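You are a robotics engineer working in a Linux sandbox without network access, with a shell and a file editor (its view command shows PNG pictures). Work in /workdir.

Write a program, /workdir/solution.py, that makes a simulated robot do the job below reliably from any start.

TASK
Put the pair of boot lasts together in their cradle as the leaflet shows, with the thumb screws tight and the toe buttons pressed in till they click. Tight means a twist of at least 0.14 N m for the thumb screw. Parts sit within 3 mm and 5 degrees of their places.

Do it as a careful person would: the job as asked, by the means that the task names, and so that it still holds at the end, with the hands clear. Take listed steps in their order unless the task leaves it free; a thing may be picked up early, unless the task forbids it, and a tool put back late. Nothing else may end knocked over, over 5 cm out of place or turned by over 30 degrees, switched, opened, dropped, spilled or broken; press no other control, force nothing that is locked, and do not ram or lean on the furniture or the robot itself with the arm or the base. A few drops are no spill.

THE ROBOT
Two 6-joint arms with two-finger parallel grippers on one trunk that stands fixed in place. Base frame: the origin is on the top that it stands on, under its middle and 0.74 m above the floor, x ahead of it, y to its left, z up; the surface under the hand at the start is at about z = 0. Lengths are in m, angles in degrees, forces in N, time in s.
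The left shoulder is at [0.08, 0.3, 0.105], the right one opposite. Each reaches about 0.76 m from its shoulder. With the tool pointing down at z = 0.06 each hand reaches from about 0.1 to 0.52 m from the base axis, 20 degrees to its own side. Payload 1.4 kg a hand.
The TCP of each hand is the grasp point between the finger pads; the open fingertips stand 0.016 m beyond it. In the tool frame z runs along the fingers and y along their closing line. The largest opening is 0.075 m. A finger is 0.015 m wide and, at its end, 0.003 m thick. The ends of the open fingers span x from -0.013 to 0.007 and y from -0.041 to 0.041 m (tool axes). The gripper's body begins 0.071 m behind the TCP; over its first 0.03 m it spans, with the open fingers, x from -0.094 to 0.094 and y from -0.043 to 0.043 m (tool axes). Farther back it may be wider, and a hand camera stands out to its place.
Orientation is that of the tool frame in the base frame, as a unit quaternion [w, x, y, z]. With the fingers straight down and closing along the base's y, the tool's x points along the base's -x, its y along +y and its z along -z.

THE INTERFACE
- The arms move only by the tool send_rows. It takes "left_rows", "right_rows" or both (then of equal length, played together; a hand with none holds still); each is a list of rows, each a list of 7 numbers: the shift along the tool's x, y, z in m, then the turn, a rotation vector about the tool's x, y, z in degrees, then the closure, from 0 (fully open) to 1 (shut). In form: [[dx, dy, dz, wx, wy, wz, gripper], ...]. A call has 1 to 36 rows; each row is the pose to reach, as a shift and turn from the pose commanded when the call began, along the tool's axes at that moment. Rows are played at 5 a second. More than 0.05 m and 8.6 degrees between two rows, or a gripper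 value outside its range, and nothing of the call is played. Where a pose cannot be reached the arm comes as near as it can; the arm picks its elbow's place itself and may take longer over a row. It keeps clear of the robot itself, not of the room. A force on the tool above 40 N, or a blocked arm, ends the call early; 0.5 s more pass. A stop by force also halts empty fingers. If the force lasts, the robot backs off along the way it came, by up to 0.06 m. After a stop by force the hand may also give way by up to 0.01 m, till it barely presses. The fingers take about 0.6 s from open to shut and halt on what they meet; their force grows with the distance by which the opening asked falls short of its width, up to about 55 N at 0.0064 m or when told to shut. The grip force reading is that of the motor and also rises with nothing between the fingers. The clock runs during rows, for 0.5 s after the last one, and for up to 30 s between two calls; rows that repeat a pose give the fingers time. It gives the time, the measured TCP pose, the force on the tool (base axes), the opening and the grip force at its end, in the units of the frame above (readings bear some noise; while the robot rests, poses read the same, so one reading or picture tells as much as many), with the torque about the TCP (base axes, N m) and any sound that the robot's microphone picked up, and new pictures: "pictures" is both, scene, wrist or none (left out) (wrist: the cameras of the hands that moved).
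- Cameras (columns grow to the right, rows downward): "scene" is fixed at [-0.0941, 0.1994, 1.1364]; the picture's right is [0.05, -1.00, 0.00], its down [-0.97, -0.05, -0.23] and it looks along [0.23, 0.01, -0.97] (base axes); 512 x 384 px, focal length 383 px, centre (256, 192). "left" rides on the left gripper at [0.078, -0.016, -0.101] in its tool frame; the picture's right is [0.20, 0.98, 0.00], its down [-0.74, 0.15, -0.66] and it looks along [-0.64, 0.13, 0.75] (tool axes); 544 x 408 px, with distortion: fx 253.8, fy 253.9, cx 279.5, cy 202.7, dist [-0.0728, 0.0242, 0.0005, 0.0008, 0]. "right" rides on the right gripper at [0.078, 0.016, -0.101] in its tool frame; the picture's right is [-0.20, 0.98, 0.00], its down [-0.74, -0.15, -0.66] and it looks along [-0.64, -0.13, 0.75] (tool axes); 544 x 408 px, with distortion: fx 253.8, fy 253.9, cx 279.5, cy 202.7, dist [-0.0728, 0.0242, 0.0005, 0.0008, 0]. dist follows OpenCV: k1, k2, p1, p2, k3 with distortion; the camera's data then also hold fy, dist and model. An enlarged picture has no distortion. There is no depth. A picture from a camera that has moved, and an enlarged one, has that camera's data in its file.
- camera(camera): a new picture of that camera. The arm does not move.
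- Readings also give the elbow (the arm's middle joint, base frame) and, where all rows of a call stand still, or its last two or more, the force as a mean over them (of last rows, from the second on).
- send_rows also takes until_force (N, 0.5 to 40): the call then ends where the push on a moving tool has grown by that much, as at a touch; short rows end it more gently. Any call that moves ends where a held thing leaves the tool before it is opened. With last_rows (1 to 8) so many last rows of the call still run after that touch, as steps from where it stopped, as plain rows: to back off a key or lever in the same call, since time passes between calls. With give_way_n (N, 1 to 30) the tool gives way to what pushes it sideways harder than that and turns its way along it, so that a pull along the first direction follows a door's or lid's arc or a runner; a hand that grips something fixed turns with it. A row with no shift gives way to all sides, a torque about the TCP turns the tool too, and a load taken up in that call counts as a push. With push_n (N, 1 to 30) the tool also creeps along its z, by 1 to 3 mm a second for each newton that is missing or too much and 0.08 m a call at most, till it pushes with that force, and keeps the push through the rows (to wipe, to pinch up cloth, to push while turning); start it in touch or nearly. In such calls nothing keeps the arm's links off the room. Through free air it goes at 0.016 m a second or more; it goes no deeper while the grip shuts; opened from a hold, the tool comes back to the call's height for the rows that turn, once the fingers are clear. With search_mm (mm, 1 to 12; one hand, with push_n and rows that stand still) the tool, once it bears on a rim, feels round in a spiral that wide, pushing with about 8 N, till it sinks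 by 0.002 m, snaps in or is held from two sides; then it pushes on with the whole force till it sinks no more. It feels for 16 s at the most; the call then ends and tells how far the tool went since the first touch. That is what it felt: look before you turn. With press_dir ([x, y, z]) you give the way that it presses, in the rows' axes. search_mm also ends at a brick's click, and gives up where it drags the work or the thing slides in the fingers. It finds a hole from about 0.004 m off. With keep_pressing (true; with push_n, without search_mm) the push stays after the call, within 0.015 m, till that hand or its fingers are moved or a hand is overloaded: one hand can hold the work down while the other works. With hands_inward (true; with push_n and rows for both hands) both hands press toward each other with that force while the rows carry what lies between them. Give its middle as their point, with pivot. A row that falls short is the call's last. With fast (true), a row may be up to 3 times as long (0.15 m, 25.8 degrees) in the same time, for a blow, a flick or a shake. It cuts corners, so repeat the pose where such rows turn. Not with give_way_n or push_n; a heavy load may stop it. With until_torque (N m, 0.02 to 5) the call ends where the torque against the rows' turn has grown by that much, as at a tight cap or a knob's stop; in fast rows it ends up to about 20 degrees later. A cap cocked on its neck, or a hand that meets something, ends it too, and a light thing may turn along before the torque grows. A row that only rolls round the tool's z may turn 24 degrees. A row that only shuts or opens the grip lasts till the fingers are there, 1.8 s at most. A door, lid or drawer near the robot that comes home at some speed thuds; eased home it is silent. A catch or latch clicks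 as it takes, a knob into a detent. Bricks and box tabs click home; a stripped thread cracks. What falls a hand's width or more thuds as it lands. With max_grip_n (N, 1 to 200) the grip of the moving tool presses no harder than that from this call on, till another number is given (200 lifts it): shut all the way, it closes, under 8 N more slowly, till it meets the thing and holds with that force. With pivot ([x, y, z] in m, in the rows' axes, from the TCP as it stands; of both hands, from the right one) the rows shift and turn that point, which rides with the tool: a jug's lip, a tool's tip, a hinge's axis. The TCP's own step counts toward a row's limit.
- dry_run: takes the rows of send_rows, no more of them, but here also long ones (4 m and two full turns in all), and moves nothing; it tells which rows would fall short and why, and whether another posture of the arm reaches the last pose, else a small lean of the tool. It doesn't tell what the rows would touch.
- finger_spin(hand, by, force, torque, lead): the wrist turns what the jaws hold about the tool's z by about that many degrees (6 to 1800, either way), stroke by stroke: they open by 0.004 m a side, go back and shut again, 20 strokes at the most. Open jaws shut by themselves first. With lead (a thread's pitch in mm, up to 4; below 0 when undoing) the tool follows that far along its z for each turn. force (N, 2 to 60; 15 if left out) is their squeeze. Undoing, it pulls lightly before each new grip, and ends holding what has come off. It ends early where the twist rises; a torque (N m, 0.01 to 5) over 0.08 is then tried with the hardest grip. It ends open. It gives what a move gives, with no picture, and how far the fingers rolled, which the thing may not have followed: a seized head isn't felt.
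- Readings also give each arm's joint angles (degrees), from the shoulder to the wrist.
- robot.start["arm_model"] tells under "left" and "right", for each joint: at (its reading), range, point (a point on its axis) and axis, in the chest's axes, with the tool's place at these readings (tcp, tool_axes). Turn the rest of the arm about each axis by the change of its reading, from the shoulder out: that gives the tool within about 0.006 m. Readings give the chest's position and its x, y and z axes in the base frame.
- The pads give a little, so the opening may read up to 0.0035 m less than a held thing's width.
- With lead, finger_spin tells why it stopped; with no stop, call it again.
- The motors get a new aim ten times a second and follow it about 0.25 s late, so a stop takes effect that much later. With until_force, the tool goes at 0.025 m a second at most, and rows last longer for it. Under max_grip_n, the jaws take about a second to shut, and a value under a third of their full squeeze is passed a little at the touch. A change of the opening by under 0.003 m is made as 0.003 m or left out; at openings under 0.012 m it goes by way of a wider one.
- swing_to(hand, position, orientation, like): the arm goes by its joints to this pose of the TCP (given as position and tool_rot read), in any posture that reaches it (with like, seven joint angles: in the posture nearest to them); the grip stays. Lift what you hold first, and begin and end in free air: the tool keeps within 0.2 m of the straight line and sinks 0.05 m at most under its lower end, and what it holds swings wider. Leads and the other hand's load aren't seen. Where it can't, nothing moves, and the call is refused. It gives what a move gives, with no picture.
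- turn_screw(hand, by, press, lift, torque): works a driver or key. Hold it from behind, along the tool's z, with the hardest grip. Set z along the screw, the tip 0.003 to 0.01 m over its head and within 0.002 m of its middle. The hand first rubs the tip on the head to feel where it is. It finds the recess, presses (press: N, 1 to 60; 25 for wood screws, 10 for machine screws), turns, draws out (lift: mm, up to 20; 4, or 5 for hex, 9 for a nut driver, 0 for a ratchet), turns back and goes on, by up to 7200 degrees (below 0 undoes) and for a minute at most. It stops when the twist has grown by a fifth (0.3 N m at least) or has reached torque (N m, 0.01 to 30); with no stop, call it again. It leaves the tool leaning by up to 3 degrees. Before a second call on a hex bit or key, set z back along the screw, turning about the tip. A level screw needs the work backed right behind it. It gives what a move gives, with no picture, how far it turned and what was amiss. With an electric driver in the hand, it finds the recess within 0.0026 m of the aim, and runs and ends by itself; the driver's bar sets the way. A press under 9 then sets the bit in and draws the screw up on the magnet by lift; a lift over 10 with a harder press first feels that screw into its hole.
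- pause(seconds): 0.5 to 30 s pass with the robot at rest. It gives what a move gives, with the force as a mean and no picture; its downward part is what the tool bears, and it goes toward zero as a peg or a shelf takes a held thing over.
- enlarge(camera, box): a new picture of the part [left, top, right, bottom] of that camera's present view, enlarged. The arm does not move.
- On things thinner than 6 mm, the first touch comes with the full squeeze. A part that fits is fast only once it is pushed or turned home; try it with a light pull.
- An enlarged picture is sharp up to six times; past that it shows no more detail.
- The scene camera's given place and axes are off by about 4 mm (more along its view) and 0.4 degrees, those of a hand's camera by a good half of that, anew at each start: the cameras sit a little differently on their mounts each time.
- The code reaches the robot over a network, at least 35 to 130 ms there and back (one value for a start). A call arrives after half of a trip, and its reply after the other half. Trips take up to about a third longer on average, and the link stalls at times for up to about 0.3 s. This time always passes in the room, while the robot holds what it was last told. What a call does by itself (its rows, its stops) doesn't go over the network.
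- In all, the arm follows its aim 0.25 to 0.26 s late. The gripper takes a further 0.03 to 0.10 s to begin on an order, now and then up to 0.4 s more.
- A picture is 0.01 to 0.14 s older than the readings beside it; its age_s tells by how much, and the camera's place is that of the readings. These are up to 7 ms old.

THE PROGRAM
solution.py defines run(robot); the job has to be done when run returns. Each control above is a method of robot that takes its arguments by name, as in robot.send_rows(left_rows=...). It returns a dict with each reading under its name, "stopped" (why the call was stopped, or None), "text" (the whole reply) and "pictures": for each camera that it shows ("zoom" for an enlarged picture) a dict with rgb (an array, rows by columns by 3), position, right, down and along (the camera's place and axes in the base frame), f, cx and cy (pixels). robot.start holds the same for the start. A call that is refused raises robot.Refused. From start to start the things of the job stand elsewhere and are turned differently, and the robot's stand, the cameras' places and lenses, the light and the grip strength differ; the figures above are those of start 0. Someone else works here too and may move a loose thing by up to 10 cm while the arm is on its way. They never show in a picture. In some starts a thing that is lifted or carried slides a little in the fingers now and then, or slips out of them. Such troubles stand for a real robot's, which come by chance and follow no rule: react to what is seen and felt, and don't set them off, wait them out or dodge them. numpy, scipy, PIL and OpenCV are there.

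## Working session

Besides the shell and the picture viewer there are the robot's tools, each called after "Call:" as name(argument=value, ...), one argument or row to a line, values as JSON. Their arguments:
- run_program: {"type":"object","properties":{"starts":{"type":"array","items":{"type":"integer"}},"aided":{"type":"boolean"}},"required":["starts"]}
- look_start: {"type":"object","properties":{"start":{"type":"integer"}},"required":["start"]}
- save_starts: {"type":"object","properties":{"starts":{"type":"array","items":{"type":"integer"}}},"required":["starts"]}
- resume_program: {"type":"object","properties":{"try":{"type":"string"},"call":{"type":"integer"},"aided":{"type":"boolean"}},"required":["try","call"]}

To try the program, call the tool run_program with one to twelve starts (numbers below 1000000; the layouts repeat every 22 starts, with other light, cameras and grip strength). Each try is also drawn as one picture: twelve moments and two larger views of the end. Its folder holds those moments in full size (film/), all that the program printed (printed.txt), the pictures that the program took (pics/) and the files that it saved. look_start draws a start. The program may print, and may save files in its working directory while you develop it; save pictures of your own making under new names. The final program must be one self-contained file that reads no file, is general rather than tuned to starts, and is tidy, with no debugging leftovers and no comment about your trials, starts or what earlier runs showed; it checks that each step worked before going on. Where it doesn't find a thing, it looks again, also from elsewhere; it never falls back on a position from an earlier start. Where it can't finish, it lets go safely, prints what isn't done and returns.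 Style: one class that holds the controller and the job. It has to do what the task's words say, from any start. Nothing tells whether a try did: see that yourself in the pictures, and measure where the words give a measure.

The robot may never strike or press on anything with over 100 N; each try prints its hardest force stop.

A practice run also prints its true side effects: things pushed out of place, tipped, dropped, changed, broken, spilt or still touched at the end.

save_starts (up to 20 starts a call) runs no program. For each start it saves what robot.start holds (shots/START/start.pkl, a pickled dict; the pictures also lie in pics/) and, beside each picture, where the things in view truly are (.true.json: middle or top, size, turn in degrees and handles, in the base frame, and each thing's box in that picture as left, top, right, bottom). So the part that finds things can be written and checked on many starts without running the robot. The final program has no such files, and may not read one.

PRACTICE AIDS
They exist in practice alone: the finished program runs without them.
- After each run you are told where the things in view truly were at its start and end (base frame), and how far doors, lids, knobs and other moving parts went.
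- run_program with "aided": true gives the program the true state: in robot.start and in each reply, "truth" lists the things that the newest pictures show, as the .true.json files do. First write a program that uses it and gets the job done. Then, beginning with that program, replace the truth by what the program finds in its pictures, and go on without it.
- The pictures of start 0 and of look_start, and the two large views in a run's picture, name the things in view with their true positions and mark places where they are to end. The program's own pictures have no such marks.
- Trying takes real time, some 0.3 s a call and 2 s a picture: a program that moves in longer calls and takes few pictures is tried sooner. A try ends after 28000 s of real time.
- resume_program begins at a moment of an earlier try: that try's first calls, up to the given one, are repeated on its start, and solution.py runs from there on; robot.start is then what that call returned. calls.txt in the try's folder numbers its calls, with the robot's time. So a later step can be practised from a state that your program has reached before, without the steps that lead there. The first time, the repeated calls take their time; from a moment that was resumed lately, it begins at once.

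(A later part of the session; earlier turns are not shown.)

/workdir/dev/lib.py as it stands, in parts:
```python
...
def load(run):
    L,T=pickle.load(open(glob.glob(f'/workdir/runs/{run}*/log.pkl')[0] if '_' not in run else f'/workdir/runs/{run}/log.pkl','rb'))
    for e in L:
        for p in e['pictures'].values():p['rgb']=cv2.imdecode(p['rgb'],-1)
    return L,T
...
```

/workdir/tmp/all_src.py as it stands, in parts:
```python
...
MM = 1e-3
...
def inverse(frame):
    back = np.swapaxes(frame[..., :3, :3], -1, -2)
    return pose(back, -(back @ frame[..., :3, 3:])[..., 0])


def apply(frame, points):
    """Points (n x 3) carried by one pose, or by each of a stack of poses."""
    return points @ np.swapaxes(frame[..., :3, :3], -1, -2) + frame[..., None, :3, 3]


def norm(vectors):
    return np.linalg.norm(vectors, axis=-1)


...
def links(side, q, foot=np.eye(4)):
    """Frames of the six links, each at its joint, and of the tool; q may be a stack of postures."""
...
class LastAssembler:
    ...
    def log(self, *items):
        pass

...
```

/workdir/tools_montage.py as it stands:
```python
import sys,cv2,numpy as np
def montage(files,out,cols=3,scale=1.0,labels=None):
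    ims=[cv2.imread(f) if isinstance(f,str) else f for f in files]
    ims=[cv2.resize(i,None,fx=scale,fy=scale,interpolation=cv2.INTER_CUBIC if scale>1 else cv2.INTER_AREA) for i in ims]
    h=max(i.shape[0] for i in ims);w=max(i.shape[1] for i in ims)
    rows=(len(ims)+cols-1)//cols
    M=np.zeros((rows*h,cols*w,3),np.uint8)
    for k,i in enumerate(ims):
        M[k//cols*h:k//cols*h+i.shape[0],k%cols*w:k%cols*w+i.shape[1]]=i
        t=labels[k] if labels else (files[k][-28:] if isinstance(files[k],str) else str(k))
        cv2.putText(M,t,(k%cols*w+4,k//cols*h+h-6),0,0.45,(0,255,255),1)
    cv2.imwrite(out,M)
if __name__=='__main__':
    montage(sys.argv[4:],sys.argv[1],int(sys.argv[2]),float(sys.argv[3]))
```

```bash
cd /workdir; for s in 0 2 5 6; do echo start $s; grep -h "snap" runs/025_start$s/lines.txt | tr '\n' ';' ; echo; done; cat dev/g2.py; cat dev/lib.py | head -80; cat dev/l.sh dev/c.py dev/tr.py
```

```text
start 0
226 snap left fore t 341;254 snap right fore t 370;282 snap left heel t 404;308 snap right heel t 435;340 snap left instep t 474;402 snap right instep t 540;459 snap left screw t 1024;550 snap right screw t 1712;731 snap left thimble t 1875;814 snap right thimble t 1945;919 pushed 14 (left_position: [0.2531, 0.224, 0.0661] left_tool_rot: [-0.026, -0.015, 1.0, 0.006] left_wrist_force: [3.0, 0.6, 14.1] left_mean force: [1.7, -0.06, 12.62] left_wrist_torque: [0.04, -0.01, -0.01] left_opening: 0.0 left_grip_force: 42.5 left_joint angles: [17.3, -0.6, 0.0, 119.3, 64.3, 89.8, 19.1] left_elbow: [0.0761, 0.2951, 0.3687] right_position: [0.3469, -0.1928, 0.4152] right_tool_rot: [0.499, -0.161, 0.848, 0.082] right_wrist_force: [-1.1, -0.7, 0.1] right_mean force: [0.2, -0.09, -0.07] right_wrist_torque: [-0.02, -0.02, -0.03] right_opening: 0.034 right_grip_force: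 0.2 right_joint angles: [21.1, -10.2, 0.0, 59.1, 70.4, 90.8, -1.0] right_elbow: [0.0352, -0.3099, 0.3651] left joints allow a turn about the tool's z of: [150.0, -100.0] chest position: [-0.0, -0.0001, 0.1049] chest axes: [[1.0, 0.0, 0.0001], [0.0, 1.0, 0.0001], [-0.0001, -0.0001, 1.0]] heard: snap) [262.0 220.0 66.1] (3 0.6 14.1);1086 snap left button t 2244;1284 pushed 14 (left_position: [0.2523, 0.3369, 0.0663] left_tool_rot: [-0.022, -0.015, 1.0, -0.001] left_wrist_force: [2.5, 1.1, 14.5] left_mean force: [1.78, 0.46, 12.88] left_wrist_torque: [-0.02, 0.02, 0.0] left_opening: 0.0 left_grip_force: 42.0 left_joint angles: [-9.0, -3.1, 0.0, 121.6, 64.0, 90.2, -7.3] left_elbow: [0.0661, 0.3009, 0.3689] right_position: [0.3469, -0.1928, 0.4152] right_tool_rot: [0.499, -0.161, 0.848, 0.082] right_wrist_force: [-0.3, -0.5, 0.2] right_mean force: [-0.01, 0.05, 0.03] right_wrist_torque: [-0.03, -0.01, -0.01] right_opening: 0.034 right_grip_force: 0.1 right_joint angles: [21.1, -10.2, 0.0, 59.1, 70.4, 90.8, -1.0] right_elbow: [0.0352, -0.3099, 0.3651] left joints allow a turn about the tool's z of: [120.0, -130.0] chest position: [-0.0, -0.0001, 0.1049] chest axes: [[1.0, 0.0, 0.0001], [0.0, 1.0, 0.0002], [-0.0001, -0.0002, 1.0]] heard: snap) [263.9 338.0 66.3] (2.5 1.1 14.5);1391 snap right button t 2583;1655 snap left screw t 2907;1832 snap left button t 3104;2008 snap right button t 3300;
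start 2
89 snap left fore t 129;117 snap right fore t 162;160 snap left heel t 213;500 snap right heel t 662;535 snap left instep t 711;711 snap left screw t 1007;744 snap left thimble t 1082;797 pushed 14 (left_position: [0.3669, 0.2986, 0.4155] left_tool_rot: [0.507, -0.01, 0.862, -0.017] left_wrist_force: [0.2, -0.2, 0.6] left_mean force: [0.14, -0.09, 0.23] left_wrist_torque: [0.0, 0.0, 0.03] left_opening: 0.0325 left_grip_force: 0.0 left_joint angles: [-1.0, -10.3, 0.0, 59.3, 70.1, 88.0, 1.5] left_elbow: [0.033, 0.2989, 0.3652] right_position: [0.2432, 0.138, 0.0722] right_tool_rot: [0.011, 0.322, 0.945, 0.052] right_wrist_force: [0.8, -1.3, 12.0] right_mean force: [1.29, 0.42, 9.97] right_wrist_torque: [-0.12, -0.01, 0.01] right_opening: 0.0 right_grip_force: 44.0 right_joint angles: [62.2, 39.4, 0.0, 64.0, 70.5, 90.3, 99.8] right_elbow: [0.1479, -0.1339, 0.3088] right joints allow a turn about the tool's z of: [10.0, -220.0] chest position: [-0.0001, -0.0001, 0.1049] chest axes: [[1.0, 0.0, 0.0001], [0.0, 1.0, 0.0], [-0.0001, 0.0, 1.0]] heard: snap) [249.9 127.3 64.3] (0.8 -1.3 12);818 pushed 14 (left_position: [0.3669, 0.2986, 0.4156] left_tool_rot: [0.507, -0.01, 0.862, -0.017] left_wrist_force: [0.0, -0.2, 0.2] left_mean force: [0.02, -0.13, 0.02] left_wrist_torque: [0.06, 0.03, 0.0] left_opening: 0.0325 left_grip_force: 0.1 left_joint angles: [-1.0, -10.3, 0.0, 59.3, 70.1, 88.0, 1.5] left_elbow: [0.033, 0.2991, 0.365] right_position: [0.2444, 0.135, 0.0719] right_tool_rot: [0.012, 0.323, 0.945, 0.046] right_wrist_force: [1.1, -0.6, 13.4] right_mean force: [1.27, 0.07, 10.48] right_wrist_torque: [-0.12, 0.02, 0.01] right_opening: 0.0 right_grip_force: 0.0 right_joint angles: [61.9, 39.6, 0.0, 63.6, 71.4, 90.5, 99.6] right_elbow: [0.149, -0.1339, 0.3082] right joints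 allow a turn about the tool's z of: [10.0, -220.0] chest position: [-0.0001, -0.0001, 0.1049] chest axes: [[1.0, 0.0, 0.0001], [0.0, 1.0, 0.0001], [-0.0001, -0.0001, 1.0]] heard: snap stops so far: 1, the hardest at 40 N) [250.5 124.6 64.2] (1.1 -0.6 13.4);974 snap left button t 1357;1015 snap right fore t 1414;1256 snap right heel t 1775;1438 snap left screw t 2044;1622 snap left button t 2262;
start 5
148 snap left fore t 201;218 snap right fore t 392;248 snap right heel t 431;276 snap right instep t 464;328 snap right screw t 890;368 snap right thimble t 933;490 snap right button t 1100;496 snap left fore t 1107;496 snap right button t 1107;
start 6
152 snap left fore t 223;400 snap right fore t 614;435 snap left heel t 667;466 snap left instep t 711;566 snap left screw t 1094;603 snap left thimble t 1138;618 snap left button t 1155;624 snap right fore t 1166;624 snap left button t 1166;
from lib import *
import collections
C=collections.Counter();S=[]
for run in('026_start2','026_start5'):
  for side,way,oq,text,grip,rot in pickle.load(open(f'/workdir/runs/{run}/probe.pkl','rb')):
    short=[int(r)-1 for r in re.findall(r'\d+',text.partition('(')[0])] if 'REF' not in text else None
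    reason=re.sub(r'[\d.]+','',text.partition('(')[2].partition(':')[2].partition(';')[0]) if short is not None else text[:60]
    C[reason,rot>180]+=1
    if short is None:continue
    first=short[0] if short else len(way)
    S+=[(q,0,grip) for q in way[max(9,first-3):first]]
    if short and 'body' in reason and first>9:S.append((way[first],1,grip))
print(C)
B,F=pickle.load(open('/workdir/tmp/guard2.pkl','rb'))
for side,a,b,reason,text in B:
    if 'body' in reason:S+=[(a,0,.6),(b,1,.6)]
S+=[(q,0,.6) for s,q in F[::12]]
pickle.dump(S,open('/workdir/tmp/guard3.pkl','wb'));print(len(S),sum(s[1] for s in S))
q=np.array([s[0] for s in S]);y=np.array([s[1] for s in S]);T=tool_pose(1,q)
ims=[]
for name,pt in (('tcp',(0,0,0)),('body',(-.044,0,-.086)),('cam',(.08,-.016,-.105))):
  P=apply(T,np.array([pt]))[:,0]
  for ax,sel in(((1,0),P[:,2]<9),((0,2),(abs(P[:,1]-.15)<.06)|(abs(P[:,1]+.15)<.06))):
    im=np.full((420,760 if ax[0] else 400,3),255,np.uint8)
    for k in (0,1):
      for p in P[sel&(y==k)]:
        u=(int(280+p[1]*900),int(320-p[0]*900)) if ax[0] else (int(150+p[0]*1200),int(360-p[2]*1200))
        cv2.circle(im,u,1,(0,0,255) if k else (200,200,150),-1)
    cv2.putText(im,name,(5,15),0,.5,0);ims.append(im)
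cv2.imwrite('/workdir/tmp/m.png',np.vstack([np.hstack(ims[i:i+2]) for i in (0,2,4)]))
import glob,sys,pickle,time,os
sys.path.insert(0,'/workdir')
from tools_montage import montage
_src=''.join(open(f).read() for f in sorted(glob.glob('/workdir/src/[a-w]_*.py')))
open('/workdir/tmp/all_src.py','w').write(_src)
exec(compile(_src,'/workdir/tmp/all_src.py','exec'))
np.set_printoptions(precision=3,suppress=True,linewidth=170)
class Fake:
    def __init__(s,st): s.start=st
def show(view,fits,sc=1.5,gamma=.8):
    im=cv2.resize((255*(view.rgb[...,::-1]/255.)**gamma).astype(np.uint8),None,fx=sc,fy=sc,interpolation=cv2.INTER_CUBIC)
    for f in fits:
        if f is None:continue
        U=(project(view,apply(f.place,f.points))+.5)*sc-.5
        for u,m in zip(U,f.matched):
            if abs(u).max()<3000:cv2.circle(im,tuple(np.round(u*16).astype(int).tolist()),12,(0,255,255) if m>.4 else (0,0,255),-1,cv2.LINE_AA,4)
        cv2.putText(im,'%.2f'%f.share,tuple(np.median(U,0).astype(int).tolist()),0,.5,(255,0,255),2)
    return im
KINDS={'forepart':'fore','heel part':'heel','instep block':'instep'}
def truth_pose(J,th):
    "-> thing,pose for green parts"
    n=th['name'].split(' ',1)
    if n[-1] not in KINDS:return None,None
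    t=[p for p in J.parts if p.name==n[0]+' '+KINDS[n[1]]][0];P=t.shape.points;c=(P.min(0)+P.max(0))/2
    return t,shift(*th['centre'])@turn(Z,th['yaw'])@shift(*-c)
def load(run):
    L,T=pickle.load(open(glob.glob(f'/workdir/runs/{run}*/log.pkl')[0] if '_' not in run else f'/workdir/runs/{run}/log.pkl','rb'))
    for e in L:
        for p in e['pictures'].values():p['rgb']=cv2.imdecode(p['rgb'],-1)
    return L,T
def report(J,T):
    out=['cradle %s sd %s wall %.3f'%(np.round(J.cradle.pose[:3,3]*1000),np.sqrt(np.diag(J.doubt)[J.cradle.slot[:2]]).round(4)*1000,J.wall)]
    for th in T:
        t,P=truth_pose(J,th)
        if t:out.append(t.name[0]+t.kind[0]+(' MISSING' if t.pose is None else ' %s %.1f'%(np.round((J.world_pose(t)[:3,3]-P[:3,3])*1000).astype(int),rotation_vector(inverse(P)@J.world_pose(t))[2]/DEGREE)))
    for p in J.parts[6:]:
        if p.pose is None:out.append(p.name+' MISSING');continue
        W=J.world_pose(p);z=np.array(PROFILES[p.kind])[:,1];c=apply(W,np.array([[0,0,(z.min()+z.max())/2*MM]]))[0]
        th=min([t for t in T if p.kind in t['name']] or T,key=lambda t:norm(t['centre']-c))
        out.append('%s%s %s tilt %d/%d'%(p.name[0],p.kind[0],np.round((c-th['centre'])*1000).astype(int),np.arccos(W[2,2].clip(-1,1))/DEGREE,th.get('tilt',0)))
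    return '; '.join(out)
def mapimg(J,sc=4):
    h=np.logical_and.accumulate(~J.clear).sum(0);im=cv2.applyColorMap((h*50).astype(np.uint8),cv2.COLORMAP_JET)
    c=J.clutter_points();c=c[(c[:,2]>.06)&(c[:,0]<J.far+.25)]
    if len(c):im[footprint(c)]=200
    im=cv2.resize(im,None,fx=sc,fy=sc,interpolation=0)
    for t in J.known():
        for u in ((apply(J.world_pose(t),t.shape.points)[:,:2]-CELLS[0,0,:2])/CELL*sc+sc/2).astype(int).tolist():cv2.circle(im,u[::-1],0,(60,90,140) if t.kind=='cradle' else (0,255,0) if t.kind in BLOCKS else (255,255,255),-1)
    return np.ascontiguousarray(im[::-1,::-1])
class Replay:
    "feeds logged pictures; a zoom is the logged one if it covers the box's middle, else an upscaled crop"
    def __init__(s,L): s.L=L;s.start=L[0];s.i=0
    def camera(s,camera): return s.L[s.i]
    def enlarge(s,camera,box):
        c=np.add(box[:2],box[2:])/2
        for e in s.L[s.i+1:]:
            if e['call']!='enlarge':break
            b=e['kw']['box']
            if norm(np.add(b[:2],b[2:])/2-c)<.15*(b[2]-b[0]):return e
        p=dict(s.L[s.i]['pictures'][camera]);v=make_view(p);x0,y0,x1,y1=box;k=544/(x1-x0)
        p.pop('dist',0);p['rgb']=cv2.resize(v.rgb[y0:y1,x0:x1],(544,int(round((y1-y0)*k))),interpolation=cv2.INTER_CUBIC);p['f']*=k;p['cx']=(p['cx']-x0)*k;p['cy']=(p['cy']-y0)*k
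        return {'pictures':{'zoom':p}}
def replay(L,hook=None,log=None,end=None,prep=None):
    R=Replay(L);J=LastAssembler(R)
    if log:J.log=log
    if prep:prep(J)
    for i,e in enumerate(L[1:end],1):
        R.i=i
        if 'left_opening' in e:J.note(e)
        elif e['call']=='camera':
            v=J.observe({'scene':J.scene,'left':J.arms[0],'right':J.arms[1]}[e['kw']['camera']]);v.i=i
            if hook:hook(J,v,e)
    return J
def loadJ(path):
    J=LastAssembler(Fake(pickle.load(open('/workdir/shots/0/start.pkl','rb'))));fresh=J.parts;J.__dict__.update(pickle.load(open('/workdir/runs/'+path,'rb')))
    for p,f in zip(J.parts,fresh):p.shape,p.holds=f.shape,f.holds;p.__dict__.setdefault('last_seen',None)
    for a in J.arms:a.__dict__.setdefault('barred',[])
    return J
def angs(T):return 'tilt %d roll %d'%(np.degrees(np.arctan2(T[2,0],-T[2,2])),np.degrees(np.arcsin(T[2,1])))
def why(J,p,n=6,tools=None,rise=LIFT,arms=None):
#!/bin/bash
# l.sh run [from [to]] : condensed log
awk -v a=${2:-0} -v b=${3:-99999} '$1+0>=a && $1+0<=b' /workdir/runs/$1/lines.txt | grep -v ' ~ ' | grep -v 'None 0$' | grep -Ev "${X:-^$}" | cut -c1-${W:-120}
import pickle,sys,numpy as np
np.set_printoptions(precision=1,suppress=True,linewidth=170)
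L,T=pickle.load(open(f'/workdir/runs/{sys.argv[1]}/log.pkl','rb'))
lines=open(f'/workdir/runs/{sys.argv[1]}/lines.txt').read().split('\n')
a,b=int(sys.argv[2]),int(sys.argv[3]);base=int(sys.argv[4]) if len(sys.argv)>4 else 0
for i in range(a,b+1):
    e=L[i-base];kw=e['kw'];s=''
    if e['call'] in('send_rows','swing_to','finger_spin'):
        h=kw.get('hand') or ('left' if 'left_rows' in kw else 'right');rows=kw.get(h+'_rows',[[0]*7])
        s='%s n%d d%s q%s p%s F%s o%.1f %s %s'%(h[0],len(rows),np.array(rows[-1][:3])*1000,np.delete(e[h+'_joint angles'],2),np.array(e[h+'_position'])*1000,np.round(e[h+'_wrist_force']).astype(int),e[h+'_opening']*1000,(e['stopped'] or '')[:70],' '.join(l.partition('can: ')[2][:90] for l in e['text'].split('\n') if 'out of reach' in l)+e.get('heard',''))
    elif e['call']=='dry_run':s=e['text'][:130].replace('\n',' ')
    if e['call'] not in('camera','enlarge'):print(i,e['call'][:5],s)
    for l in lines:
        if l.startswith('%d '%i) and ' ~ ' not in l and not l.endswith('None 0'):print('   >',l[:140])
"tr.py run from to regex : truth changes"
import pickle,sys,re
L,T=pickle.load(open(f'/workdir/runs/{sys.argv[1]}/log.pkl','rb'))
base=int(sys.argv[5]) if len(sys.argv)>5 else 0
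seen=set()
for i in range(int(sys.argv[2]),min(int(sys.argv[3])+1,len(L)+base)):
    out=[]
    for t in L[i-base].get('truth') or []:
        k=(t['name'],tuple(t['centre']),t.get('tilt'),t['yaw'])
        if re.search(sys.argv[4],t['name']) and k not in seen:seen.add(k);out.append('%s %s y%d t%d'%(''.join(w[0] for w in t['name'].split()),[round(c*1000) for c in t['centre']],t['yaw'],t.get('tilt',0)))
    if out:print(i,L[i-base]['call'][:6],'; '.join(out))
```

```bash
cd /workdir/dev; export OMP_NUM_THREADS=1 OPENBLAS_NUM_THREADS=1; cat > g4.py <<'E'
from lib import *
from scipy.optimize import minimize
S=pickle.load(open('/workdir/tmp/guard3.pkl','rb'))
q=np.array([s[0] for s in S]);y=np.array([s[1] for s in S]);g=np.array([s[2] for s in S])
F=links(1,q);T=F[-1];U=inverse(F[1])
def stat(P,s,PU):
    def cap(P,a,b,r):
        d=b-a;t=np.clip((P-a)@d/(d@d),0,1);return norm(P-a-t[...,None]*d)-r
    col=cap(P,np.array([s[0],300,0]),np.array([s[0],300,s[1]]),s[2])
    d=np.abs(P-[s[3],300,-20])-s[4:7];box=norm(d.clip(0))+d.max(-1).clip(None,0)
    post=cap(P,np.array([s[7],0,0]),np.array([s[7]-190,0,700]),s[8])
    base=cap(P,np.array([s[9],0,-20]),np.array([s[9],0,s[10]]),s[11])
    up=cap(PU,np.array([0,0,0]),np.array([0,0,264]),s[12])
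    return np.stack([col,box,post,base,up],-1)
s0=np.array([60,120,45,60,40,100,25,10,25,0,50,47,40.])
m0=np.array([[0,0,0,20],[-15,0,-30,30],[-44,0,-70,50],[-44,0,-120,45],[85,-16,-108,25],[20,0,-80,30],[-70,0,-80,30]],float)
def dist(x):
    s,m=x[:13],x[13:].reshape(-1,4)
    P=apply(T,m[:,:3]*MM);return stat(P/MM,s,apply(U,P)/MM)-m[:,3:]
x0=np.r_[s0,m0.ravel()]
def loss(x,w=3,k=3):
    d=dist(x).reshape(len(q),-1);dm=d.min(1);dm=dm-k*np.log(np.exp(-(d-dm[:,None])/k).sum(1))
    z=np.where(y==1,dm-(-1),-dm)/w
    return (np.where(y==1,2,1)*np.log1p(np.logaddexp(0,z))).mean()+2e-6*((x-x0)**2).sum()
x=x0
for w,k in((6,4),(3,2)):
    r=minimize(loss,x,args=(w,k),method='L-BFGS-B',options=dict(maxiter=45,eps=1e-3));x=r.x
    d=dist(x);dm=d.reshape(len(q),-1).min(1)
    print(r.fun,x[:13].round(0),'\n',x[13:].reshape(-1,4).round(0))
    print('hits d pct',np.percentile(dm[y==1],[1,10,50,90,97,99]).round(1),'free',np.percentile(dm[y==0],[.5,2,5,10,30]).round(1))
    import collections
    print(collections.Counter(zip(*[a.tolist() for a in np.unravel_index(d.reshape(len(q),-1).argmin(1)[y==1],d.shape[1:])])).most_common(14))
for gg in(0,.6,1):print(gg,np.median(dm[(y==1)&(g==gg)]))
pickle.dump(x,open('/workdir/tmp/guardfit.pkl','wb'))
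E
time python3 g4.py
```

```text
0.3181121351800197 [ 60. 108.  46.  58.  25.  97.  65.  12.  17.  -1.  48.  35.  29.] 
 [[  -1.   -2.    2.   21.]
 [ -13.   -2.  -32.   29.]
 [ -25.    1.  -75.   51.]
 [ -44.   -0. -150.   43.]
 [  88.  -20. -111.   23.]
 [  15.   -3.  -81.   23.]
 [ -67.   -2.  -78.   48.]]
hits d pct [-17.7  -7.8   0.8   9.3  24.8  66.4] free [-6.4 -2.9  0.3  3.3 10.4]
[((4, 4), 263), ((4, 0), 144), ((6, 2), 69), ((2, 0), 61), ((6, 1), 59), ((4, 1), 52), ((3, 2), 50), ((2, 1), 48), ((4, 2), 45), ((0, 3), 44), ((0, 2), 35), ((0, 1), 32), ((3, 4), 24), ((3, 0), 24)]
0.2965238450099844 [ 60. 103.  50.  59.  24.  96.  66.  13.  13.   0.  47.  35.  28.] 
 [[   1.   -2.    4.   23.]
 [ -19.   -2.  -28.   32.]
 [ -18.    1.  -74.   53.]
 [ -44.    1. -163.   46.]
 [  89.  -20. -111.   25.]
 [  18.   -4.  -78.   25.]
 [ -65.   -1.  -76.   53.]]
hits d pct [-21.3 -10.   -2.1   5.3  22.2  62.6] free [-8.1 -5.  -2.1  0.6  7.2]
[((4, 4), 209), ((4, 0), 194), ((2, 0), 89), ((6, 2), 64), ((6, 1), 63), ((3, 2), 52), ((2, 1), 50), ((4, 1), 48), ((0, 3), 46), ((6, 0), 45), ((4, 2), 44), ((3, 0), 40), ((0, 1), 30), ((0, 2), 29)]
0 -1.489420238901623
0.6 -2.537168966662751
1 -1.1098718346149656
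real	1m12.403s
user	1m2.448s
sys	0m8.743s
```

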